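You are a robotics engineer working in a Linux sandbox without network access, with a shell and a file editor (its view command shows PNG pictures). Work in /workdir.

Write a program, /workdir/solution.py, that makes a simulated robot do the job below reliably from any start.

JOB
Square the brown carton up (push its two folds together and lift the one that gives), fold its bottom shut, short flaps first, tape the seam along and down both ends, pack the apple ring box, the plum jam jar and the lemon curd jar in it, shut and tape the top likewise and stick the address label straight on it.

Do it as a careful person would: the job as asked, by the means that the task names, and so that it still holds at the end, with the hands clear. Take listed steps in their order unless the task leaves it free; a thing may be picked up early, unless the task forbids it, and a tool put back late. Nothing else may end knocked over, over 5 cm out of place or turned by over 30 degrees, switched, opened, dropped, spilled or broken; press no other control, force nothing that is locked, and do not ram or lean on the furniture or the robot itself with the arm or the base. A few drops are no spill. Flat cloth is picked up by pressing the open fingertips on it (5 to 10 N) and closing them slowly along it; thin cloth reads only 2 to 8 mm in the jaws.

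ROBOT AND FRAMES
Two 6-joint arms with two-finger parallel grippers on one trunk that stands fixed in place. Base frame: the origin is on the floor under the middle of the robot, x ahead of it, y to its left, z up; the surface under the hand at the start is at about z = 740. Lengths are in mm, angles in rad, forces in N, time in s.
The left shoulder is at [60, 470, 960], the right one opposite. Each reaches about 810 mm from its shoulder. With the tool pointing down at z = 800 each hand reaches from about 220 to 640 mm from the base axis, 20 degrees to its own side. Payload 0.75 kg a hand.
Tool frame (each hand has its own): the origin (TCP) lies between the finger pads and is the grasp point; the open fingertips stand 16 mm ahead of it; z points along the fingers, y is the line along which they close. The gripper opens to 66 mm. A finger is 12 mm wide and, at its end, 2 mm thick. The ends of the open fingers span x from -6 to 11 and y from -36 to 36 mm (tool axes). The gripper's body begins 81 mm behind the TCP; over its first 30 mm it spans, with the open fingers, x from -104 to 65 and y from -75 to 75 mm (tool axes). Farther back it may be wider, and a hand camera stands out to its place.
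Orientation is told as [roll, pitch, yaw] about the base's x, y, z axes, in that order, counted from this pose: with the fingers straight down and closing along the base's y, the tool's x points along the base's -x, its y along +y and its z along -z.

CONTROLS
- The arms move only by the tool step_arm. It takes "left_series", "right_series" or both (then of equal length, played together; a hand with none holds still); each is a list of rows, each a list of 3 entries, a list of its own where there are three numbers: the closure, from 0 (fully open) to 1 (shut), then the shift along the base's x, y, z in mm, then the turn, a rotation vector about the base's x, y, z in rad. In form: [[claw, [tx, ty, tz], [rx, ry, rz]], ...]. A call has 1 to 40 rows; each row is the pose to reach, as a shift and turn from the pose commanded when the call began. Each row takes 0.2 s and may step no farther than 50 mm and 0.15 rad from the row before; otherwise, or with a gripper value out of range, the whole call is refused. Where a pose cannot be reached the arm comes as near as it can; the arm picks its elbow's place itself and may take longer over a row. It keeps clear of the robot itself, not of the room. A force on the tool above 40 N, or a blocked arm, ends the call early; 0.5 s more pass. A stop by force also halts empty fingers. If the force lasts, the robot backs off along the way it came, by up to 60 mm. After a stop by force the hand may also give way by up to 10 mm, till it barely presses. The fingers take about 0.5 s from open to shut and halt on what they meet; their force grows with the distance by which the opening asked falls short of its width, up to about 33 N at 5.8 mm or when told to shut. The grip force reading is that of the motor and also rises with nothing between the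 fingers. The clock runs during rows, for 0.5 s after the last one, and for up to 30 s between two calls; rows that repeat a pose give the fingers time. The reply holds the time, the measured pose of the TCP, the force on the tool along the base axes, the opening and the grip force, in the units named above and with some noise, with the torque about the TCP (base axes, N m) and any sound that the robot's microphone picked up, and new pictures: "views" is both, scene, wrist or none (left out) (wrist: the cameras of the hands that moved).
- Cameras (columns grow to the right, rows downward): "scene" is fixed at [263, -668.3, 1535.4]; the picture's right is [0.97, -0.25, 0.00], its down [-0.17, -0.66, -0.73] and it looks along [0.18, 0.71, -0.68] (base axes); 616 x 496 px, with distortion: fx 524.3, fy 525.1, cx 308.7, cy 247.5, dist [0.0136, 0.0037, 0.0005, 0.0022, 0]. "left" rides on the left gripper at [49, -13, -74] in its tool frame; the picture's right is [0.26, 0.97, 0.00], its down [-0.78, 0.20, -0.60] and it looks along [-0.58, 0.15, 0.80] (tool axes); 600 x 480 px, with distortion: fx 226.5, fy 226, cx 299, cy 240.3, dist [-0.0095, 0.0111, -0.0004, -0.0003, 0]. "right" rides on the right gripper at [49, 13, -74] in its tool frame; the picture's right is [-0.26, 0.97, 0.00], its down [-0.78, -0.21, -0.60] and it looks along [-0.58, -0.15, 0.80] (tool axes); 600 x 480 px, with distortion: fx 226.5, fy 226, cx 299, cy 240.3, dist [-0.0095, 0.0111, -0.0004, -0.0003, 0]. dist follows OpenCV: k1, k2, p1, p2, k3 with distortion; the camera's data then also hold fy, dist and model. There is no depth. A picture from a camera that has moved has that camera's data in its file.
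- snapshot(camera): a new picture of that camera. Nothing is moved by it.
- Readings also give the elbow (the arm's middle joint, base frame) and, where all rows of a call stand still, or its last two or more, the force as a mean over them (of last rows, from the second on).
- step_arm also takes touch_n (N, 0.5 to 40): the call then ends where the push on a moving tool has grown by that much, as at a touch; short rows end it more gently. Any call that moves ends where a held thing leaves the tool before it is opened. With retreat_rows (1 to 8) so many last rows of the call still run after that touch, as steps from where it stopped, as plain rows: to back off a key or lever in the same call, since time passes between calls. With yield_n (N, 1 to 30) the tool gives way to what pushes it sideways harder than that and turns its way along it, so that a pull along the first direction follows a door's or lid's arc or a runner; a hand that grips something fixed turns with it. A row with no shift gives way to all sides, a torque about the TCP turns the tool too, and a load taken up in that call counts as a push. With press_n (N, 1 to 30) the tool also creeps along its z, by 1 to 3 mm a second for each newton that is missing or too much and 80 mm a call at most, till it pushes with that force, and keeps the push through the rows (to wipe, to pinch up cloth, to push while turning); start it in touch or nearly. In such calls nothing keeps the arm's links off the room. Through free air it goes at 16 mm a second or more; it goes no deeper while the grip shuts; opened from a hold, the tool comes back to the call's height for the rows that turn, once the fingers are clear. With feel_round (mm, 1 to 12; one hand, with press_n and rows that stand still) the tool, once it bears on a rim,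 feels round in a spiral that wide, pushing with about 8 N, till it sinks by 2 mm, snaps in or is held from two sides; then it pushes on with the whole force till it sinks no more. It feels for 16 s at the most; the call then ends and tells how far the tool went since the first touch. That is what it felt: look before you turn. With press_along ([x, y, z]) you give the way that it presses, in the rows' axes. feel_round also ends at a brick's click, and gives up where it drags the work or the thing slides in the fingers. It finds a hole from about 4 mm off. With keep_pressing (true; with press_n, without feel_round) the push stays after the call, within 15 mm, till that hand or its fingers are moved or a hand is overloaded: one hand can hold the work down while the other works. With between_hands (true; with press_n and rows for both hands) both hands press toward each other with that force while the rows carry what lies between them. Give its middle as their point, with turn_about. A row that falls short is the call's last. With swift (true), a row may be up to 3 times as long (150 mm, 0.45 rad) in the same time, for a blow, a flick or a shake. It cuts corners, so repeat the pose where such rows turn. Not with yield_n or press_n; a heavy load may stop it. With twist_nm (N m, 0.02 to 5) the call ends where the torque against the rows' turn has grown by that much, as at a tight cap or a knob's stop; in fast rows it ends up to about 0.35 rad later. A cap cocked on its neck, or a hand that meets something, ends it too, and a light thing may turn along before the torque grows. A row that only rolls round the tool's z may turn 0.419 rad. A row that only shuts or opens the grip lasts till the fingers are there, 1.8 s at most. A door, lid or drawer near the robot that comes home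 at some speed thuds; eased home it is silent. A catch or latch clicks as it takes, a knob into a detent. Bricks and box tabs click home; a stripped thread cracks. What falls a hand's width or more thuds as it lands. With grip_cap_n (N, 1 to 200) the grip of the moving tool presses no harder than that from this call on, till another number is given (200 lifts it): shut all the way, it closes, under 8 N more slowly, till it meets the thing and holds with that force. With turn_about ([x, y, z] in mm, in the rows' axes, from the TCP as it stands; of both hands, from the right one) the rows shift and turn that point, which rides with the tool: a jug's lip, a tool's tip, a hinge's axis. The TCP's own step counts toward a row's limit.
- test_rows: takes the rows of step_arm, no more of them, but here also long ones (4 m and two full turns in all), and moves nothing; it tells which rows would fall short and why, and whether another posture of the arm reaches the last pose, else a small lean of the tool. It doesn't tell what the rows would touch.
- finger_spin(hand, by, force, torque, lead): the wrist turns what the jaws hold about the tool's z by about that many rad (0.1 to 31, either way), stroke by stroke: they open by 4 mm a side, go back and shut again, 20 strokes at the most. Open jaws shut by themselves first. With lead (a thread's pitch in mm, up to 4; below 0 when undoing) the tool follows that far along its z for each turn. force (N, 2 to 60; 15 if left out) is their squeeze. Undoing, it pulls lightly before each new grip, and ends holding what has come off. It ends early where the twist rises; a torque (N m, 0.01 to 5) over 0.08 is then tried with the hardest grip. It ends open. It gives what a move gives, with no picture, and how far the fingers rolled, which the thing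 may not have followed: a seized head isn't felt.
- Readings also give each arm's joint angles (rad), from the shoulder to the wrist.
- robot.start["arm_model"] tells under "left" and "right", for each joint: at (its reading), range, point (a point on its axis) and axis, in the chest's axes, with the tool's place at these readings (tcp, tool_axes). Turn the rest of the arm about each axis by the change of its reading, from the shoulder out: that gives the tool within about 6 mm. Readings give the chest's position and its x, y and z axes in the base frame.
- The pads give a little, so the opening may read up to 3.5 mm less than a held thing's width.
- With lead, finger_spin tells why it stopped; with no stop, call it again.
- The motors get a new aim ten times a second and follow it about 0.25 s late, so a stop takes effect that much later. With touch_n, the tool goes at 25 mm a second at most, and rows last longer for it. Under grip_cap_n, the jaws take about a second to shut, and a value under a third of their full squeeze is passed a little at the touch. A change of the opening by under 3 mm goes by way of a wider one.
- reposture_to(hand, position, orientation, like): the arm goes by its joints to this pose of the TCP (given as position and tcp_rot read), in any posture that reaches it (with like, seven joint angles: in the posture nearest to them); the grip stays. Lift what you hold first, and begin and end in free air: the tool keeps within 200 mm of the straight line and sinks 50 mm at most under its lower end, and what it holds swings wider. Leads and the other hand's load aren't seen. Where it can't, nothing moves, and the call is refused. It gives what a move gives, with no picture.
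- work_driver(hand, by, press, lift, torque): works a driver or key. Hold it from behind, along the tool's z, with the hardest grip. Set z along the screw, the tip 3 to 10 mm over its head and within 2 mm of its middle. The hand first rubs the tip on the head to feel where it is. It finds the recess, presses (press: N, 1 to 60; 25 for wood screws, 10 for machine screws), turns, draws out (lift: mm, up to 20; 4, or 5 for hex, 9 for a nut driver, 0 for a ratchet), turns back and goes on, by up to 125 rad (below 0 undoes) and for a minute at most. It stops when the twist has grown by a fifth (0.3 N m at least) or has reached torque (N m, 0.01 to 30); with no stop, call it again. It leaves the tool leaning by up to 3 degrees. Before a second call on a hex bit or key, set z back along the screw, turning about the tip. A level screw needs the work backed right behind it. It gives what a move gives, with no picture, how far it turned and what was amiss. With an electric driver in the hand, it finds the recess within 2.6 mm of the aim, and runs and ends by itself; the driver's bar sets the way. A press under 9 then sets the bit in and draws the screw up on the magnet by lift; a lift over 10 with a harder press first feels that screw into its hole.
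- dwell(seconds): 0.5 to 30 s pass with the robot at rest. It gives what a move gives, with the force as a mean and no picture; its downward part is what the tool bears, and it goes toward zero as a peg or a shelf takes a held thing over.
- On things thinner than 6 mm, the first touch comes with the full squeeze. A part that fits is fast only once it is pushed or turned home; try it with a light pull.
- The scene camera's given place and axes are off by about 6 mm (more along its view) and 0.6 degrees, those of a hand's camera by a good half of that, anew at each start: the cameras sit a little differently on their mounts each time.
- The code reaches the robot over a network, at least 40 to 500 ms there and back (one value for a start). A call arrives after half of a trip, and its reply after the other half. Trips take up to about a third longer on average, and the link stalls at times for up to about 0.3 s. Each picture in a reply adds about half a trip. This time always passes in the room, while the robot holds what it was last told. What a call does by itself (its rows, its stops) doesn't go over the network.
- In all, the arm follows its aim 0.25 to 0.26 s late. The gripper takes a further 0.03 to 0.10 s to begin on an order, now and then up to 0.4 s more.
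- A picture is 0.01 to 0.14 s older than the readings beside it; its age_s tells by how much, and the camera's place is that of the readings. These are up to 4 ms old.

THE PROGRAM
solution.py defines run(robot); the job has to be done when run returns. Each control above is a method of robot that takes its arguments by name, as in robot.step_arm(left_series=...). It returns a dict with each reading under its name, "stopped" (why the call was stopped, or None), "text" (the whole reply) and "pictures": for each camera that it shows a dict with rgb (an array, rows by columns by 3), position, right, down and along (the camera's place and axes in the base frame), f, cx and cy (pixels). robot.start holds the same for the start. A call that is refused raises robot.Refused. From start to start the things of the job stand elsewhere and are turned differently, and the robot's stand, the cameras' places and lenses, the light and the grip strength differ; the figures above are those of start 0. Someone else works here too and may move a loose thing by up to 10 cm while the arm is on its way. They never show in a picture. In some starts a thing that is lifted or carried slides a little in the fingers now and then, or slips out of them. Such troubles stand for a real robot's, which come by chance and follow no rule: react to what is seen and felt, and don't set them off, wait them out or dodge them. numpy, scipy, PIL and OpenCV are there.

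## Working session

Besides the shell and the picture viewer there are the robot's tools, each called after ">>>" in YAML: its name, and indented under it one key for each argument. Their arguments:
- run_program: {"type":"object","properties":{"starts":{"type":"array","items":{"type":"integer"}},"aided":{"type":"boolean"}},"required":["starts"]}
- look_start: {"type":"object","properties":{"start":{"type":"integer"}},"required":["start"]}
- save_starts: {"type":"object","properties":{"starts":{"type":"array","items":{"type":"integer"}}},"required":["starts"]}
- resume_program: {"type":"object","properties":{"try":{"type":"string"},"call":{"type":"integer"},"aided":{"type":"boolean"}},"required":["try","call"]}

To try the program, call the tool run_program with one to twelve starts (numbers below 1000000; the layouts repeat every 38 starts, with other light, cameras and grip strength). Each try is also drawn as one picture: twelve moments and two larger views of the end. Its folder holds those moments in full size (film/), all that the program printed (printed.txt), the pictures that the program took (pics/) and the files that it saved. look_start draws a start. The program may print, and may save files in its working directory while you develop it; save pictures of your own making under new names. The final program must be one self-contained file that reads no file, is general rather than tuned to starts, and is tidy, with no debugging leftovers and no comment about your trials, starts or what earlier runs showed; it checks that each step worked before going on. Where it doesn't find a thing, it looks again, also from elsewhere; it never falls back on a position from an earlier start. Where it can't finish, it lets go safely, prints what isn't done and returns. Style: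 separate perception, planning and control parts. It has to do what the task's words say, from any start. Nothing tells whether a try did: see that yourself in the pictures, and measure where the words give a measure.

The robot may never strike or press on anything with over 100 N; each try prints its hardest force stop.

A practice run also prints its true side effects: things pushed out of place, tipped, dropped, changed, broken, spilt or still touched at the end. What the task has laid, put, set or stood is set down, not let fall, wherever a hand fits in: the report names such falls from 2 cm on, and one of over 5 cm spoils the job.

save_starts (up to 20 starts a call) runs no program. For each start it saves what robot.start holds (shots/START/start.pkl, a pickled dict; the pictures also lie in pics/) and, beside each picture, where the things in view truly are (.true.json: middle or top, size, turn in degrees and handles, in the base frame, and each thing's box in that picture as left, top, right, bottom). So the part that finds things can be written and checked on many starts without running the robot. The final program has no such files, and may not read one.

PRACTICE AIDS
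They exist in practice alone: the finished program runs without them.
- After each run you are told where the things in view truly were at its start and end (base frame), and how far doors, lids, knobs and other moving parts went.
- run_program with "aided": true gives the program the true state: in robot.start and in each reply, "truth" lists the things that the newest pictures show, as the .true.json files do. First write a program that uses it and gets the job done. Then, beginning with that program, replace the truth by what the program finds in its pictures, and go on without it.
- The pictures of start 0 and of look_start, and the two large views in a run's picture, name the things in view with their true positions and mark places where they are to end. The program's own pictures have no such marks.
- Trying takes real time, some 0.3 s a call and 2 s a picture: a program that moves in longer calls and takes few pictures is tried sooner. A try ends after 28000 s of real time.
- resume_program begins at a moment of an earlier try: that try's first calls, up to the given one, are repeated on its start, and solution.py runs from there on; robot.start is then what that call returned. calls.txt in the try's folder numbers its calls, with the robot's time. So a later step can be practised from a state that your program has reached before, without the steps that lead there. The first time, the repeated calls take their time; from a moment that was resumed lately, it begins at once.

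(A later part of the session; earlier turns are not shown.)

```bash
cd /workdir; ls; wc src/*.py; cat dev/x3.py; cat dev/build.sh
```

```text
__pycache__
data
dev
pics
runs
shots
solution.py
src
start0
tmp
   220   1012   7338 src/0_geometry.py
   252   1657  12537 src/1_view.py
   358   2533  18557 src/2_things.py
    83    489   4071 src/3_route.py
   394   2587  18402 src/4_plan.py
   297   1447  13564 src/5_control.py
   882   4829  43151 src/6_job.py
  2486  14554 117620 total
STOP=99
#!/bin/bash
# build.sh            -> final solution.py
# build.sh dev [exp]  -> with harness (and an experiment that overrides run)
cd /workdir; cat src/[0-9]*.py > tmp/sol.py
if [ "$1" = dev ]; then cat tmp/sol.py dev/hook.py ${2:+dev/$2.py} > solution.py; cat tmp/sol.py dev/hook.py > tmp/sold.py; else cp tmp/sol.py solution.py; fi
python3 -m py_compile solution.py
```

```bash
cd /workdir; sed -n 1,520p src/6_job.py
```

```text
# =============================================================================
# The job
# =============================================================================

EVERY_WAY = np.ones(3)


def require(condition, complaint):
    if not condition:
        raise Trouble(complaint)


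class Job:
    """The steps of the job, and the looks and moves that they share."""

    def __init__(self, robot):
        self.body = Body(robot)
        self.left, self.right = self.body.arms.values()
        self.scene = None
        self.in_hand = None    # the gun's pose in the right tool's frame, while it is held
        self.gun_home = None   # the place to which the gun goes back
        self.taken = None      # the arm that holds any other thing, and the pose at which it took it

    def steps(self):
        return [("find the things", self.survey),
                ("make room for the carton", self.make_room),
                ("square the carton up", self.square_up),
                ("stand the carton bottom up", self.roll),
                ("fold the bottom shut", self.fold_shut),
                ("tape the bottom", self.tape),
                ("lay the carton down", self.roll),
                ("stand the carton upright", self.roll),
                ("pack the goods", self.pack_goods),
                ("fold the top shut", self.fold_shut),
                ("tape the top", self.tape),
                ("stick the label on", self.stick_label)]

    # ---- looking ------------------------------------------------------------

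    def travel(self, arm, pose, *without, **options):
        self.body.travel(arm, pose, self.scene.solids(*without), **options)

    def space(self, arm, *without, closure=None):
        return self.body.space(arm, self.scene.solids(*without), closure)

    def pictures(self, *arms):
        return [self.body.snapshot(name) for name in ["scene"] + [arm.hand for arm in arms]]

    def rest(self, arm):
        """Draw a hand back to where it hides nothing and its camera has the work in view."""
        side = -arm.chain.sign
        pose = viewpoint(vec(105, -25 + 245 * side, 1085), vec(410, -90 + 100 * side, 820), -90 * side)
        self.travel(arm, pose, flipped=False, closure=0)

    def tour(self, arm, target, count, solids=None):
        """Pictures of a target from different sides."""
        solids = solids or self.scene.solids()
        options = [option for distance in (330, 400)
                   for option in viewpoints(self.body.space(arm, solids, 0), target, distance, (8, 25, 42))]
        for _, pose in varied(options, arm.goal, count) if options else ():
            try:
                self.body.travel(arm, pose, solids, False, 0)
            except Unreachable:
                continue
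            yield self.body.snapshot(arm.hand)

    def survey(self):
        """Calibrate the arms and cameras on the mat, and find the things round it."""
        first = self.pictures()
        mat = rough_mat(first)
        if mat is None:
            mat = rough_mat(self.pictures(self.left, self.right))
        require(mat is not None, "the mat is not in view")
        self.scene, views = Scene(mat), []
        unknown = [slab(0, 1000, -1200, 600, 830), slab(mat[0] + 200, 1000, mat[1] - 300, mat[1] + 300, 1005)]
        self.rest(self.right)
        for count in (6, 4):
            for arm in self.left, self.right:
                views += self.tour(arm, level(self.scene.mat, MAT), count, unknown)
                views += self.tour(arm, level(self.scene.mat - Y * 340 * arm.chain.sign, 780), 1, unknown)
                self.rest(arm)
            views += self.pictures(self.left, self.right)
            errors, self.scene.mat, marks = calibrate(views + first, rough_mat(views + first))
            good = [view.name for view, found in zip(views, marks) if found > 60]
            if min(good.count(hand) for hand in HANDS) >= 5:
                break
        else:
            raise Trouble("the cameras could not be calibrated")
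        self.body.calibrate(errors)
        for name in (FLAT_CARTON, GUN, LABEL, *GOODS):
            self.search(name, views)

    def find_anywhere(self, name, views, spare=0):
        middle, half = self.scene.region(name)
        return find(views, name, middle, half + spare, self.scene.mat)

    def search(self, name, views):
        """Find a thing anywhere on its part of the table, looking from more sides if need be."""
        place = self.find_anywhere(name, views)
        arm = self.right if name in (FLAT_CARTON, GUN) else self.left
        for count in 3, 5:
            if place is None:
                if not self.body.other(arm).push.any():
                    self.rest(self.body.other(arm))
                views = list(self.tour(arm, level(self.scene.region(name)[0], 780), count))
                self.rest(arm)
                place = self.find_anywhere(name, views + self.pictures(), 100)
        require(place is not None, f"the {name} is not to be seen")
        self.scene.places[name] = place

    def find_near(self, name, views, half=25):
        return find(views, name, level(self.scene.places[name], 0), half, self.scene.mat)

    def look_again(self, name, *arms):
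        """Find a thing anew from where the hands are; tells how far it is from where it was."""
        before, views = self.scene.places[name], self.pictures(*arms)
        place = self.find_near(name, views)
        if place is None:
            self.search(name, views)
            return np.inf
        self.scene.places[name] = place
        return gone(name, before, place)

    def shows_elsewhere(self, name, views, half=110):
        """Whether a thing is seen at another place, which is then noted; a hidden thing keeps its place."""
        place = self.find_near(name, views)
        if place is None:
            place = self.find_near(name, views, half)
        if place is None or gone(name, self.scene.places[name], place) < 12:
            return False
        self.scene.places[name] = place
        return True

    def look_round(self):
        """Draw both hands back and see whether the things still are where they were."""
        self.rest(self.right)
        self.rest(self.left)
        views = self.pictures(self.left, self.right)
        for name in list(self.scene.places):
            self.shows_elsewhere(name, views)

    def look_at_carton(self, *arms, free=(), held=False):
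        """Find the opened carton anew and tell how far it went; free hands may be moved for that.

        A carton that a hand holds cannot have gone far, so it keeps its place if it is hard to see.
        """
        before, views, best = self.scene.carton, self.pictures(*arms), (0, None)
        for span, arm in [(24, None), (45 if held else 120, None)] + [(120, arm) for arm in free]:
            if arm:
                views = list(self.tour(arm, before.middle, 2))
                self.rest(arm)
                views += self.pictures()
            carton, found = find_carton(views, before, span)
            best = max(best, (found.share * (found.count > 40), carton), key=lambda option: option[0])
            if best[0] > (0.5 if span < 40 else 0.46):
                break
        if best[0] > 0.41:
            self.scene.carton = best[1]
        else:
            require(held, "the carton is not to be seen as it should be")
        return norm(np.subtract(self.scene.carton[:3], before[:3]))

    # ---- moving the goods ---------------------------------------------------

    def spaces(self, closure=0):
        return {arm.hand: self.space(arm, closure=closure) for arm in (self.left, self.right)}

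    def reach_for(self, arm, name, toward, hold):
        """Bring the open hand just over one of the goods: the pose that grips it, or None if it has moved."""
        places = self.scene.places
        self.rest(self.body.other(arm))
        self.travel(arm, moved(grasp(name, places[name], toward, hold), Z * 70), flipped=False, closure=0, margin=20)
        if self.look_again(name, arm) > 12:
            return None
        if name == APPLES:
            toward += wrapped(places[name][2] - toward, 180)
        pose = grasp(name, places[name], toward, hold)
        arm.go(moved(pose, Z * 30), step=14)
        arm.settle(1)
        if self.shows_elsewhere(name, self.pictures(arm), 50):
            arm.shift(Z * 40)
            return None
        return pose

    def transfer(self, arm, name, toward, hold, bring):
        """Take one of the goods and set it down at the pose over which it is brought; False if that failed."""
        pose = self.reach_for(arm, name, toward, hold)
        if pose is None:
            return False
        place = self.scene.places.pop(name)
        thing = solid(name, place)
        balls = [[*(thing.centre + thing.R[:, 0] * s - pose.p) @ pose.R, 44]
                 for s in ([-32, 0, 32] if name == APPLES else [0])]
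        try:
            with suppress(Stopped):
                arm.go(pose, step=6)
                arm.grip(1)
            if not 40 < arm.gap < 56:
                raise Slipped(f"the {name} is not between the fingers")
            arm.carry(0.15, (thing.centre - pose.p) @ pose.R, balls, ZERO)
            self.taken = arm, pose
            arm.go(moved(pose, Z * 30), step=8)
            self.set_down(arm, bring())
            return True
        except Slipped:
            self.taken = None
            arm.grip(0)
            arm.shift(Z * 40)
            if not (self.scene.carton and self.scene.carton.is_under(arm.pose.p)):
                self.scene.places[name] = place
                self.look_again(name, arm)
            return False

    def set_down(self, arm, pose):
        """Let a thing down and open the hand; if it has slid in the fingers, it may land early."""
        self.taken = None
        arm.let_go()
        with suppress(Stopped):
            arm.go(pose, step=4)
        arm.grip(0, hold=2, least=4)

    def carry(self, arm, pose, height):
        """Carry what is held to a pose, in straight lines by way of a height if that can be done."""
        space = self.space(arm)
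        for extra, drawn_in in itertools.product((0, 50), (0, 40, 80)):
            way = [Pose(level(p + unit(FLAT * (arm.chain.shoulder - p)) * drawn_in, height + extra), R)
                   for p, R in (arm.aim, pose)]
            if space.allows([arm.aim, *way, pose], -30) and space.allows(way, 8):
                with suppress(Unreachable):
                    return arm.go(*way, pose, step=20)
        return self.travel(arm, pose, flipped=False, margin=15)

    def move(self, plan):
        """Move one of the goods on the table, unless it is not where the plan takes it to be."""
        def bring():
            self.carry(arm, moved(pose, Z * 30), 905)
            arm.settle(1.5, 1)
            return pose

        name, arm = plan.name, self.body.arms[plan.hand]
        on_mat = (np.abs(plan.place - self.scene.mat)[:2] < MAT_HALF + 10).all()
        pose = moved(grasp(name, plan.place, plan.end_heading, plan.hold._replace(cant=0)), Z * 2 * on_mat)
        if self.transfer(arm, name, plan.start_heading, plan.hold, bring):
            arm.shift(Z * 70, step=12)
            self.scene.places[name] = plan.place
            self.look_again(name, arm)

    def pack_goods(self):
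        """Pack with the right hand; the left one brings what is beyond its reach."""
        scene = self.scene
        for attempt in range(20):
            waiting = [name for name in GOODS if name in scene.places]
            if not waiting:
                return
            self.look_round()
            self.centre_carton(30)
            spaces = self.spaces()
            ready = {name: grasp_headings(scene, spaces[RIGHT], name, scene.places[name], PACKING_HOLD)
                     for name in waiting}
            name = next((name for name in waiting if ready[name]), None)
            if name is None:
                waiting.sort(key=lambda name: norm(scene.places[name][:2] - (310, 60)))
                plan = (first_move(scene, spaces, [(plan_relay, name) for name in waiting])
                        or first_move(scene, spaces, [(plan_parking, name) for name in waiting]))
                require(plan, f"the {waiting[0]} is out of reach")
                self.move(plan)
            else:
                self.put_in(name, ready[name][0])
        raise Trouble("the goods could not be picked up")

    def put_in(self, name, toward):
        """Pack one of the goods: the box at the carton's near end, the jars side by side at the far one."""
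        def over(inward, height):
            return in_carton(self.scene.carton, name, end, side, inward, height)

        def bring():
            self.carry(arm, over(20, 200), 1010)
            if self.look_at_carton(self.left, arm) > 1:
                arm.go(over(20, 200))
            arm.settle(1.5, 1)
            arm.go(over(12, 60), step=14)
            arm.go(over(1, 20), step=8)
            return over(0, -2)

        arm, end = self.right, -1 if name == APPLES else 1
        side = -1 if {JAM, CURD} & set(self.scene.places) == {name} else 1
        if self.transfer(arm, name, toward, PACKING_HOLD, bring):
            arm.go(over(4, 30), step=6)
            arm.go(over(19, 150), step=15)
            arm.shift(Z * 30)

    # ---- squaring -----------------------------------------------------------

    def make_room(self):
        """Move the goods that are in the way, and slide the flat carton to where both hands reach it."""
        scene = self.scene
        for attempt in range(14):
            self.look_round()
            plan = plan_squaring(scene, self.spaces(0.4))
            require(plan, "there is no room to square the carton")
            if plan.hindering:
                choices = ([(plan_parking, name) for name in plan.hindering]
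                           + [(plan_shunting, name) for name in GOODS if name not in plan.hindering])
                move = first_move(scene, self.spaces(), choices, plan.room)
                require(move, f"the {plan.hindering[0]} cannot be moved out of the way")
                self.move(move)
            elif plan.place is scene.places[FLAT_CARTON]:
                return
            else:
                self.slide_flat_carton(plan.place, plan.toward)
        raise Trouble("the flat carton is out of reach")

    def slide_flat_carton(self, goal, toward):
        """Press on the flat carton and draw it along, unless it is not where it was."""
        def on_top(place, height):
            return {hand: [pose] for hand, pose in on_flat_carton(place, height, toward).items()}

        body, start = self.body, self.scene.places[FLAT_CARTON]
        arms = [body.arms[hand] for hand in on_top(start, 0)]
        for arm in arms:
            self.travel(arm, *on_top(start, 60)[arm.hand], flipped=False, closure=len(arms) - 1, margin=15)
        if self.look_again(FLAT_CARTON, self.left, self.right) > 12:
            return
        start = self.scene.places[FLAT_CARTON]
        body.go(on_top(start, 8), step=15)
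        body.go(on_top(start, 0), {arm.hand: -Z * 7 for arm in arms}, least=4)
        pushes = {arm.hand: unit_rows(on_top(goal, 0)[arm.hand][0].p - arm.aim.p) * 2.5 - Z * 7 for arm in arms}
        for share in (0.3, 0.6, 0.85, 1):
            body.go(on_top(start + (goal - start) * share, 0), pushes, step=6, least=3, learn=FLAT)
        body.go({arm.hand: [Pose(arm.pose.p - arm.trim, arm.aim.R)] for arm in arms},
                {arm.hand: ZERO for arm in arms}, least=3)
        body.go({arm.hand: [moved(arm.aim, Z * 60)] for arm in arms})
        self.scene.places[FLAT_CARTON] = goal
        for arm in arms:
            self.rest(arm)
        self.look_again(FLAT_CARTON, self.left, self.right)

    def reach_for_folds(self):
        for attempt in range(5):
            self.make_room()
            for arm, pose in zip((self.left, self.right), at_folds(self.scene.places[FLAT_CARTON], 16, 70)):
                self.travel(arm, pose, flipped=False, closure=0.4, margin=15)
            if self.look_again(FLAT_CARTON, self.left, self.right) < 8:
                return
        raise Trouble("the flat carton does not stay in its place")

    def square_up(self):
        """Open the flat carton past square, so that it springs back to it, and leave it on a short wall."""
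        body, scene, left, right = self.body, self.scene, self.left, self.right

        def squeeze(crease, u, opened, rocked, force, *tilts):
            *poses, line = squeezing(crease, u, opened, rocked, tilts)
            body.go({LEFT: poses[:1], RIGHT: poses[1:]}, {LEFT: line * force, RIGHT: -line * force}, step=10)

        for height, force in (0, 16), (1.5, 17), (-1.5, 18), (3, 19), (0, 20), (-3, 20):
            self.reach_for_folds()
            place = scene.places[FLAT_CARTON]
            u = heading(place[2])
            crease = level(place, MAT) + u * 25
            self.lift_fold(place, 6.8 + height, force)
            squeeze(crease, u, 35, 3, 11, 15, 40)
            if 355 < norm(left.tip - right.tip) < 373:
                break
            body.go({LEFT: [at_folds(place, 3, 0)[0]], RIGHT: [at_folds(place, 2, 9)[1]]}, step=8)
            body.go({hand: [pose] for hand, pose in zip(HANDS, at_folds(place, 14, 10))},
                    {LEFT: ZERO, RIGHT: ZERO}, least=3)
            body.go({hand: [pose] for hand, pose in zip(HANDS, at_folds(place, 16, 70))})
        else:
            raise Trouble("the fold does not give")
        del scene.places[FLAT_CARTON]
        for stage in (50, 10, 9, 18, 35), (70, 27, 7, 23, 35), (100, 43, 6, 42, 38), (135, 58, 8, 58, 46):
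            squeeze(crease, u, *stage)
        require(norm(left.tip - right.tip) < 185, "the carton slipped from between the hands")
        nearest = min(footprint(solid(name, scene.places[name]))[:, 1].min() for name in GOODS)
        spot = scene.spot(0)
        goal = vec(spot[0], min(spot[1] + 80, nearest - 62), MAT)
        for at, along in (crease + Z * 20, u), (goal + Z * 20, -Y), (goal, -Y):
            squeeze(at, along, 135, 58, 8, 58, 46)
        for stage in (125, 68, 3, 60, 52), (110, 75, 2, 60, 55), (100, 78, 0, 60, 55):
            squeeze(goal, -Y, *stage)
        right.shift(-Y * 35, step=10)
        body.go({LEFT: [moved(left.aim, vec(0, 35, 15))], RIGHT: [moved(right.aim, vec(0, -10, 60))]}, step=10)
        body.go({LEFT: [moved(left.aim, vec(-20, 60, 50))], RIGHT: [moved(right.aim, vec(-20, -50, 90))]})
        scene.carton = Carton(goal[0] - 3, goal[1] - 84, 0, 8, 0, OPEN, OPEN)

    def lift_fold(self, place, height, force):
        """Push the folds together, the right fingertips in the crack of theirs, and lift that one."""
        body, left, right = self.body, self.left, self.right
        u = heading(place[2])
        body.go({hand: [pose] for hand, pose in zip(HANDS, at_folds(place, 13, 20))}, step=15, learn=FLAT)
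        body.go({LEFT: [at_folds(place, 6, -4)[0]], RIGHT: [at_folds(place, 8, height)[1]]}, step=6)
        right.settle(0.6)
        body.go({LEFT: [at_folds(place, 3, -4)[0]], RIGHT: [at_folds(place, 2, height)[1]]},
                {LEFT: u * 6, RIGHT: -u * 8}, least=4)
        for angle, share in (4, 0.75), (8, 1):
            line = u * cos(angle) + Z * sin(angle)
            fold = level(place, MAT + height) - u * 185 + line * 372
            body.go({LEFT: [left.aim], RIGHT: [tip(fold, right.aim.R)]},
                    {LEFT: u * force * share * 0.7, RIGHT: -line * force * share}, step=8)

    # ---- moving the opened carton -------------------------------------------

    def reach_for_walls(self, poses_for, flipped, closure):
        """Bring both hands near the long walls, to poses that follow the carton as it is seen."""
        for attempt in range(4):
            for hand, pose in poses_for(self.scene.carton).items():
                self.travel(self.body.arms[hand], pose, flipped=flipped, closure=closure, margin=20)
            if self.look_at_carton(self.left, self.right) < 10:
                return
        raise Trouble("the carton does not stay in its place")

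    def clamp(self, poses, n, force, **options):
        self.body.go({hand: [step[hand] for step in poses] for hand in HANDS},
                     {LEFT: -n * force, RIGHT: n * force}, **options)

    def trim_together(self, mask):
        """Trim away what both hands miss in the mean, which leaves their squeeze as it is."""
        miss = (self.left.miss() + self.right.miss()) / 2
        for arm in self.left, self.right:
            arm.trim = np.clip(arm.trim + mask * miss, -25, 25)

    def roll(self):
        """Clamp the carton by its long walls and roll it a quarter turn away from the robot."""
        rolls = self.scene.carton.rolls
        ahead, above, first, last_tilt = ((0, 42, -90, 65), (-5, 15, -80, 50), (-18, 50, -90, 42))[rolls]

        def hold(carton):
            return carton.middle + carton.e * ahead + Z * above

        def wall(carton):
            return 82 + (0 if rolls % 2 else 100 * abs(sin(carton.skew)))

        if rolls == 1:
            self.centre_carton(45)
        else:
            self.look_at_carton(self.left, self.right, free=(self.right, self.left))
        self.reach_for_walls(lambda c: clamping(hold(c) + Z * 30, c.yaw, first, wall(c) + 36, 65), True, 0.2)
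        carton = self.scene.carton
        after = Carton(*self.scene.spot(rolls + 1), 0, rolls + 1, carton.bottom, carton.top)
        start = hold(carton)
        end = after.middle + after.e * above - Z * ahead
        self.clamp([clamping(start, carton.yaw, first, wall(carton) + 18, 65)], carton.n, 0, step=15)
        self.trim_together(EVERY_WAY)
        self.clamp([clamping(start, carton.yaw, first, 82, 65)], carton.n, 0, step=8)
        self.clamp([clamping(start, carton.yaw, first, 82, 65)], carton.n, 7, least=4)
        require(150 < norm(self.left.tip - self.right.tip) < 190, "the carton is not between the hands")

        def rolled(share, height):
            return clamping(level(start + (end - start) * share, height), carton.yaw + (after.yaw - carton.yaw) * share,
                            first + 90 * share, 82, 65 + (last_tilt - 65) * share)

        top = 945 if rolls else 955
        self.clamp([rolled(i / 9, top + min(0, end[2] + 40 - top) * max(0, i - 5) / 4) for i in range(10)],
                   after.n, 7, step=12)
        for height in range(32, -33, -8):
            self.trim_together(FLAT * (height > 10))
            self.clamp([rolled(1, end[2] + height)], after.n, 7, step=6)
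            borne = -(self.left.miss()[2] + self.right.miss()[2]) / 2
            if height == 32:
                unborne = borne
            elif borne - unborne > 4:
                break
        self.clamp([rolled(1, end[2] + height + 5)], after.n, 0, least=3)
        self.scene.carton = after
        self.leave_walls()

    def leave_walls(self):
        e, n = self.scene.carton.e, self.scene.carton.n
        for out, shift, step in (28, ZERO, 8), (45, Z * 70 - e * 10, 25):
            self.body.go({LEFT: [moved(self.left.aim, shift + n * out)],
                          RIGHT: [moved(self.right.aim, shift - n * out)]}, step=step)

    def centre_carton(self, tolerance):
        """Find the standing carton and, if it is too far off, slide it to the work spot between both hands."""
        def hold(carton, up=0, half_gap=82):
            return clamping(carton.middle + Z * (up + (-25 if carton.rolls == 1 else 25)), carton.yaw, 0, half_gap, 50)

        goal = self.scene.spot(self.scene.carton.rolls)
        for attempt in range(4):
            self.look_at_carton(self.left, self.right, free=(self.right, self.left))
            off = goal - self.scene.carton[:3]
            if norm(off[:2]) < tolerance and abs(off[2]) < tolerance / 3:
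                return
            self.reach_for_walls(lambda c: hold(c, 30, 125), False, 0)
            start = carton = self.scene.carton
            self.clamp([hold(carton, 0, 100)], carton.n, 0, step=15)
            self.clamp([hold(carton)], carton.n, 6, step=5)
            for share in (0.3, 0.6, 0.9, 1, 1):
                carton = Carton(*(start[:3] + (goal - start[:3]) * share), *start[3:])
                self.clamp([hold(carton)], carton.n, 6, step=8)
                self.trim_together(EVERY_WAY * 0.7)
            self.clamp([hold(carton)], carton.n, 0, least=3)
            self.scene.carton = carton
            self.leave_walls()
        raise Trouble("the carton could not be moved to where the hands reach it")

    # ---- folding ------------------------------------------------------------

    def set_flaps(self, angles):
        self.scene.carton = self.scene.carton.with_flaps(angles)

    def fold_shut(self):
        """Fold the upper flaps in, short ones first; the left hand ends holding both long ones."""
        self.centre_carton(22)
        self.fold_near_flap()
        self.fold_far_flap()
        self.fold_left_flap()
        self.fold_right_flap()
        self.hand_over()

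    def fold_near_flap(self):
        """Fold the near flap and press on it; the right hand backs the carton up at the far flap."""
        body, left, right = self.body, self.left, self.right
        for attempt in range(4):
            carton = self.scene.carton
            self.travel(left, moved(at_near_flap(carton, 0), Z * 5 - carton.e * 35), flipped=False, closure=1)
            self.travel(right, moved(at_far_flap(carton, 0, 55), Z * 50 + carton.e * 15), flipped=False, closure=0)
            if self.look_at_carton(left, right) < 10:
```

```bash
cd /workdir; sed -n 520,882p src/6_job.py
```

```text
            if self.look_at_carton(left, right) < 10:
                break
            self.rest(right)
            self.centre_carton(22)
        carton = self.scene.carton
        e = carton.e
        body.go({LEFT: [moved(at_near_flap(carton, 0), -e * 10)], RIGHT: [moved(at_far_flap(carton, 0, 55), e * 12)]},
                step=8, learn=EVERY_WAY)
        for near, far, force in (0, 0, 0), (14, 12, 4), (30, 24, 4), (46, 32, 3.5), (60, 34, 2.5), (74, 32, 1.5):
            body.go({LEFT: [at_near_flap(carton, near)], RIGHT: [at_far_flap(carton, far, 55)]},
                    {LEFT: e * force - Z * 6 * sin(near), RIGHT: -e * force}, step=8, learn=EVERY_WAY * (near < 65))
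        left.trim = left.trim * FLAT
        body.go({LEFT: [at_near_flap(carton, 95)], RIGHT: [at_far_flap(carton, 24, 55)]},
                {LEFT: -Z * 20, RIGHT: ZERO}, step=4)
        self.set_flaps({NEAR_FLAP: 103, FAR_FLAP: None})
        require(left.tip[2] < carton.rim[2] + 5, "the near flap is not down")
        right.shift(e * 18 + Z * 20, step=10)

    def fold_far_flap(self):
        """Fold the far flap with one right finger; the other one comes to rest on the near flap."""
        left, right = self.left, self.right
        self.look_at_carton(left, right, held=True)
        carton = self.scene.carton
        e = carton.e
        right.trim = ZERO
        for clear in 22, 10:
            right.go(moved(at_far_flap(carton, 14), e * clear), step=8, learn=EVERY_WAY)
        for angle in 16, 30, 44, 58, 72, 84:
            right.go(at_far_flap(carton, angle), push=-3 * (e * cos(angle) + Z * sin(angle)),
                     step=8, learn=EVERY_WAY, most=12)
        right.trim = right.trim * FLAT
        right.go(at_far_flap(carton, 100), push=-Z * 18, step=4, least=3)
        self.set_flaps({FAR_FLAP: 103})
        require(right.tip[2] < carton.rim[2] + 5, "the far flap is not down")
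        left.go(moved(left.aim, Z * 35 - e * 30), push=ZERO, step=8)
        left.shift(Z * 40 - e * 70)

    def fold_left_flap(self):
        """Push the left flap over with one finger, which then stays on it, and draw the right hand out."""
        body, left, right = self.body, self.left, self.right

        def over(angle, radius):
            return at_left_flap(self.scene.carton, angle, radius)

        n = self.scene.carton.n
        self.travel(left, moved(over(0, 73), n * 30 + Z * 9), flipped=False, closure=0, margin=15)
        self.look_at_carton(left, right, held=True)
        left.go(moved(over(0, 73), n * 10), step=10, learn=EVERY_WAY)
        for angle, radius, bearing in (2, 73, 18), (16, 73, 18), (32, 72, 18), (48, 67, 14), (62, 61, 14):
            if angle == 48:
                self.set_flaps({LEFT_FLAP: None})
                self.look_at_carton(left, right, held=True)
            body.go({LEFT: [over(angle, radius)], RIGHT: [right.aim]},
                    {LEFT: -n * 4 * cos(angle) - Z * (1.5 + 4 * sin(angle)),
                     RIGHT: n * 2.5 * cos(angle) - Z * bearing}, step=8)
            left.trim = np.clip(left.trim + 0.6 * left.miss(), -15, 15)
        require(norm(left.miss()) < 20, "the left flap does not fold")
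        body.go({LEFT: [over(*stage) for stage in ((68, 60), (74, 59), (80, 58), (86, 57))],
                 RIGHT: [moved(right.aim, Z * up - n * back) for up, back in ((20, 15), (45, 19), (72, 22), (100, 25))]},
                {LEFT: -Z * 8, RIGHT: ZERO}, step=7)
        left.trim = left.trim * FLAT
        left.go(over(90, 57), push=-Z * 20, least=3)
        self.set_flaps({NEAR_FLAP: None, FAR_FLAP: None, LEFT_FLAP: 93})
        require(left.tip[2] < self.scene.carton.rim[2] + 45, "the left flap is not down")

    def fold_right_flap(self):
        right = self.right

        def over(angle, inward):
            c = self.scene.carton
            return tip(behind_flap(c.rim - c.n * (106 - inward), c.n, 66, angle), lean(c.n, 35))

        n = self.scene.carton.n
        self.travel(right, moved(over(0, 0), -n * 31 + Z * 4), flipped=False, closure=0.4)
        self.look_at_carton(self.left, right, held=True)
        for stage in (0, 0), (15, 3), (30, 5), (45, 5), (60, 5):
            right.go(over(*stage), push=n * 3 - Z * 2, step=8, learn=EVERY_WAY, most=15)
        for angle in 75, 88:
            right.go(over(angle, 5), push=-Z * 6, step=8, learn=EVERY_WAY, most=15)
        require(right.tip[2] < self.scene.carton.rim[2] + 15, "the right flap is not down")
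        self.set_flaps(dict(enumerate(SHUT)))

    def hand_over(self):
        """Put the left fingertips on both long flaps, near the robot, and free the right hand."""
        left, right = self.left, self.right
        self.look_at_carton(left, right, held=True)
        carton = self.scene.carton
        n, R = carton.n, lean(heading(carton.yaw - 35), 50)
        point = carton.rim - carton.e * 32 - n * 2 + Z * 8
        left.trim = ZERO
        left.go(moved(left.aim, Z * 75 + n * 25), push=ZERO, step=12)
        above = tip(point + n * 45 + Z * 85, R)
        left.go(steeper_between(left.aim, above), above)
        for aside, up in (28, 56), (12, 28), (0, 5):
            left.go(tip(point + n * aside + Z * up, R), push=-Z * 3, step=8, learn=EVERY_WAY)
        left.trim = left.trim * FLAT
        left.go(tip(point - Z * 4, R), push=-Z * 22, least=3)
        right.go(moved(right.aim, Z * 80 - n * 40), push=ZERO, step=12)
        require(left.tip[2] < carton.rim[2] + 16, "the long flaps are not down")

    # ---- taping -------------------------------------------------------------

    def tape(self):
        """Tape the upper seam, with a fresh grip on the gun for each try, and put the gun back."""
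        arm, taped = self.right, False
        self.gun_home = None
        for attempt in range(6):
            try:
                if self.take_gun() and not taped:
                    taped = self.run_tape()
                self.put_gun_back()
                if taped:
                    break
            except Slipped:
                self.in_hand = None
                arm.grip(0.3)
                arm.shift(Z * 50)
                self.look_again(GUN, arm)
        require(taped, "the tape does not run unbroken from end to end")
        self.rest(self.left)
        self.rest(self.right)
        self.look_at_carton(self.left, self.right)

    def reach_for_gun(self):
        """Bring the open hand just over the gun's handle; tells the pose that grips it."""
        def grip():
            return at_gun(arm.chain, self.scene.places[GUN], inverse(GUN_GRIP))

        arm = self.right
        for attempt in range(5):
            self.travel(arm, moved(grip(), Z * 70), flipped=False, closure=0.3, margin=20)
            if self.look_again(GUN, arm) < 12 and trace(arm.chain, [arm.aim, grip()], False) is not None:
                arm.go(moved(grip(), Z * 35), step=12, learn=EVERY_WAY)
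                if not self.shows_elsewhere(GUN, self.pictures(arm), 50):
                    return grip()
                arm.shift(Z * 35)
        raise Trouble("the tape gun does not stay in its place")

    def take_gun(self):
        """Pick the gun up; False if it sits badly in the hand."""
        arm, pose = self.right, self.reach_for_gun()
        with suppress(Stopped):
            arm.go(pose, step=8)
            arm.settle(1)
        arm.grip(1)
        self.hold_gun(inverse(GUN_GRIP))
        arm.shift(Z * 25, step=6)
        if self.gun_home is None:
            self.gun_home = self.scene.places[GUN]
        seated = self.gun_is_seated()
        arm.shift(Z * 45, step=15)
        return seated

    def hold_gun(self, in_hand):
        balls = np.array([(34, 10, 0, 58), (*ROLLER, 30), (100, -35, 0, 30), (-130, -16, 0, 22), (-90, -16, 0, 22)])
        balls[:, :3] = in_hand.p + balls[:, :3] @ in_hand.R.T
        self.in_hand = in_hand
        self.right.carry(0.3, in_hand.p + in_hand.R @ vec(30, -5, 0), balls, in_hand.p + in_hand.R @ ROLLER)

    def look_at_gun(self):
        """Measure how the gun sits in the hand; False if it is not to be seen there."""
        in_hand = find_gun_in_hand(self.body.snapshot(RIGHT), self.in_hand)
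        if in_hand is not None:
            self.hold_gun(in_hand)
        return in_hand is not None

    def gun_is_seated(self):
        if not (15 < self.right.gap < 30 and self.look_at_gun()):
            return False
        p, R = inverse(self.in_hand)
        return norm(p - GUN_GRIP.p) < 12 and np.degrees(norm(spin_of(R @ GUN_GRIP.R.T))) < 13

    def put_gun_back(self):
        arm = self.right
        self.look_at_gun()
        if self.gun_home is not None:
            self.scene.places[GUN] = self.gun_home
        self.travel(arm, moved(at_gun(arm.chain, self.scene.places[GUN], self.in_hand), Z * 70), GUN, flipped=False)
        self.look_at_gun()
        pose = at_gun(arm.chain, self.scene.places[GUN], self.in_hand)
        arm.go(moved(pose, Z * 20), step=15, learn=EVERY_WAY)
        arm.lower(pose)
        arm.grip(0.3)
        self.in_hand = None
        arm.shift(Z * 70, step=15)
        if self.look_again(GUN, arm) > 30:
            raise Slipped("the tape gun is not back in its place")

    def roller_at(self, along, up, slant):
        """Pose that has the roller's axis that far along the seam and above it."""
        carton = self.scene.carton
        R = gun_axes(carton, slant)
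        return compose(Pose(carton.rim + carton.e * along + Z * (2 + up) - R @ ROLLER, R), inverse(self.in_hand))

    def roll_to(self, along, up, slant, facing=None, force=0, drag=0, **options):
        """Move the roller, pressing on a face whose normal is that far from the upright."""
        arm, carton = self.right, self.scene.carton
        normal = ZERO if facing is None else carton.e * sin(facing) + Z * cos(facing)
        load = normal * force - np.cross(normal, carton.n) * drag
        across = gun_axes(carton, slant) @ unit(vec(36, 180, 0))
        give = 0.55 * load + 2.9 * across * (across @ load)
        arm.go(moved(self.roller_at(along, up, slant), -give), push=-load, **{"step": 5, **options})
        miss = arm.miss()
        miss = miss - normal * (normal @ miss) if facing in (None, 0, 90, -90) else carton.n * (carton.n @ miss)
        arm.trim = np.clip(arm.trim + 0.7 * miss, -15, 15)

    def roll_along(self, start, end, facing, force):
        """Roll from one place (along, up, slant) to another; tells what was heard of the tape: rips and snaps."""
        heard = len(self.body.sounds)
        for place in np.linspace(start, end, 2 + int(norm(np.subtract(end, start)[:2]) / 9.5))[1:]:
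            self.roll_to(*place, facing, force, 2)
        return [sound for sound in self.body.sounds[heard:] if sound in ("rip", "snap")]

    def step_aside(self):
        """Move the left fingertips, if they still are on the seam, to the left flap's crease."""
        left, carton = self.left, self.scene.carton
        if (left.tip - carton.rim) @ carton.n > 35:
            return
        aside = tip(carton.rim + carton.n * 62 - carton.e * 10 + Z * 2, lean(heading(carton.yaw - 75), 50))
        left.go(moved(left.aim, Z * 30), push=ZERO, least=2)
        left.trim = ZERO
        left.go(steeper_between(left.aim, moved(aside, Z * 35)), moved(aside, Z * 35), closure=1, step=15, learn=FLAT)
        left.go(aside, push=-Z * 18, step=8)

    def run_tape(self):
        """Lay tape up the far wall, along the seam and down the near wall; True if it went on in one piece."""
        arm, sounds, roll_to, roll_along = self.right, self.body.sounds, self.roll_to, self.roll_along
        self.travel(arm, self.roller_at(145, 30, 0), GUN, flipped=False, margin=20)
        if not self.gun_is_seated():
            return False
        self.look_at_carton(self.left, arm, held=True)
        arm.go(self.roller_at(135, -50, 0), step=10, learn=EVERY_WAY)
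        roll_to(126, -50, 0)
        roll_to(120.5, -50, 0, 90, 6, least=4, hold=3)
        far_wall = roll_along((120.5, -50, 0), (120.5, -4, 0), 90, 6)
        sounds.clear()
        roll_to(121, 8, 0, 90, 1, 2, least=3)
        roll_to(118, 24, -2, least=3)
        self.look_at_gun()
        roll_to(98, 22, -4, least=3)
        roll_to(98, 12, -4, 0, 10, least=3)
        if "rip" not in roll_along((98, 12, -4), (56, 12, -6), 0, 10):
            roll_to(90, 60, -4)
            return False
        self.step_aside()
        roll_along((56, 12, -6), (-94, 12, -10), 0, 10)
        roll_to(-108, 13, -22, 0, 5, 2, least=3)
        roll_to(-130, 10, -42, least=3)
        roll_to(-132, -10, -58, least=3)
        self.look_at_gun()
        roll_to(-120.5, -10, -58, -90, 6, 2, least=4)
        whole = "snap" not in sounds
        near_wall = roll_along((-120.5, -10, -58), (-120.5, -56, -59), -90, 6)
        sounds.clear()
        for stage in (-120.5, -56, -50), (-120.5, -56, -44), (-121.5, -56, -38):
            if "snap" not in sounds:
                roll_to(*stage, -90, 6)
        roll_to(-145, -56, -46)
        arm.go(self.roller_at(-150, 50, -46), step=10)
        if not (whole and far_wall[-1:] == near_wall[:1] == ["rip"]
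                and seam_is_taped(self.pictures(self.left), self.scene.carton)):
            return False
        self.left.go(moved(self.left.aim, vec(0, 60, 70)), push=ZERO)
        return True

    # ---- labelling ----------------------------------------------------------

    def take_label(self):
        """Pinch the label's free end and pull it off its feeder; tells from how far aside the hand came."""
        left, places = self.left, self.scene.places
        for attempt in range(4):
            self.rest(self.right)
            self.search(LABEL, list(self.tour(left, level(places[LABEL], 815), 1)) + self.pictures())
            plan = plan_label(self.space(left, LABEL, closure=0.6), places[LABEL])
            require(plan, "the label is out of reach")
            above, near, grip, *pulls = label_way(places[LABEL], *plan)
            self.travel(left, above, flipped=True, closure=0.6, margin=15)
            if not self.shows_elsewhere(LABEL, self.pictures(self.right)):
                break
        else:
            raise Trouble("the label does not stay in its place")
        left.go(near, step=8)
        left.settle()
        left.go(grip, step=6)
        left.settle()
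        left.grip(1)
        self.taken = left, grip
        left.go(*pulls, step=6)
        return plan[1]

    def stick_label(self):
        """Lay the label along the left top flap with the left hand and dab it down with the right one."""
        def over(along, up):
            c = scene.carton
            return label_grip(c.rim + c.n * 41 + c.e * along + Z * (2 + up), c.e, 17, aside)

        scene, left, right = self.scene, self.left, self.right
        self.centre_carton(25)
        for attempt in range(3):
            aside = self.take_label()
            self.travel(left, over(-28, 75), flipped=True)
            if self.find_near(LABEL, self.pictures(right), 110) is None:
                break
        else:
            raise Trouble("the label does not come off its feeder")
        self.look_at_carton(right, held=True)
        left.go(over(-28, 70))
        left.settle(1)
        for stage in (-29, 50), (-34, 35), (-38, 20), (-40, 11):
            left.go(over(*stage), step=5, learn=EVERY_WAY)
        carton = scene.carton

        def dab(along, across=0):
            pose = tip(carton.rim + carton.n * (41 + across) + carton.e * along + Z * 2, lean(carton.n, 20))
            right.go(moved(pose, Z * 14), step=12, learn=FLAT)
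            right.go(pose, push=-Z * 8, step=4, least=3)
            right.go(moved(pose, Z * 14), push=ZERO, least=2)

        self.travel(right, tip(carton.rim + carton.n * 41 + carton.e * 42 + Z * 40, lean(carton.n, 20)), closure=1)
        dab(42)
        dab(10)
        left.grip(0.85, hold=3)
        self.taken = None
        left.shift(-carton.e * 8 + Z, -carton.e * 25 + Z * 5, step=4)
        left.shift(-carton.e * 5 + Z * 60 + carton.n * 50)
        self.rest(left)
        for spot in (-20, 0), (-48, 24), (-48, -24), (48, -24), (48, 24):
            dab(*spot)
        right.shift(Z * 60)
        views = list(self.tour(right, carton.rim, 1))
        self.rest(right)
        stuck = find(views + self.pictures(), STUCK_LABEL, carton.rim, 80, scene.mat)
        require(stuck is not None, "the label is not to be seen on the carton")
        require(abs(wrapped(stuck[2] - carton.yaw, 180)) < 8, "the label is not straight")

    def give_up(self):
        """Put back what is held and draw both hands away, as far as that can be done."""
        def lift(arm):
            arm.go(moved(arm.pose, Z * 60), push=ZERO, step=10)

        def put_back(arm, pose):
            self.travel(arm, moved(pose, Z * 40))
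            self.set_down(arm, pose)
            lift(arm)

        moves = [lambda: lift(self.right), lambda: lift(self.left),
                 lambda: self.in_hand and self.put_gun_back(), lambda: self.taken and put_back(*self.taken),
                 lambda: self.rest(self.right), lambda: self.rest(self.left)]
        for move in moves if self.scene else ():
            with suppress(Trouble, self.body.robot.Refused):
                move()


def run(robot):
    job = Job(robot)
    steps = job.steps()
    for i, (_, step) in enumerate(steps):
        try:
            step()
        except (Trouble, robot.Refused) as trouble:
            print(f"Stopped: {trouble}. Not done: {', '.join(what for what, _ in steps[i:])}.")
            return job.give_up()
    print("The carton is packed, taped and labelled.")
```

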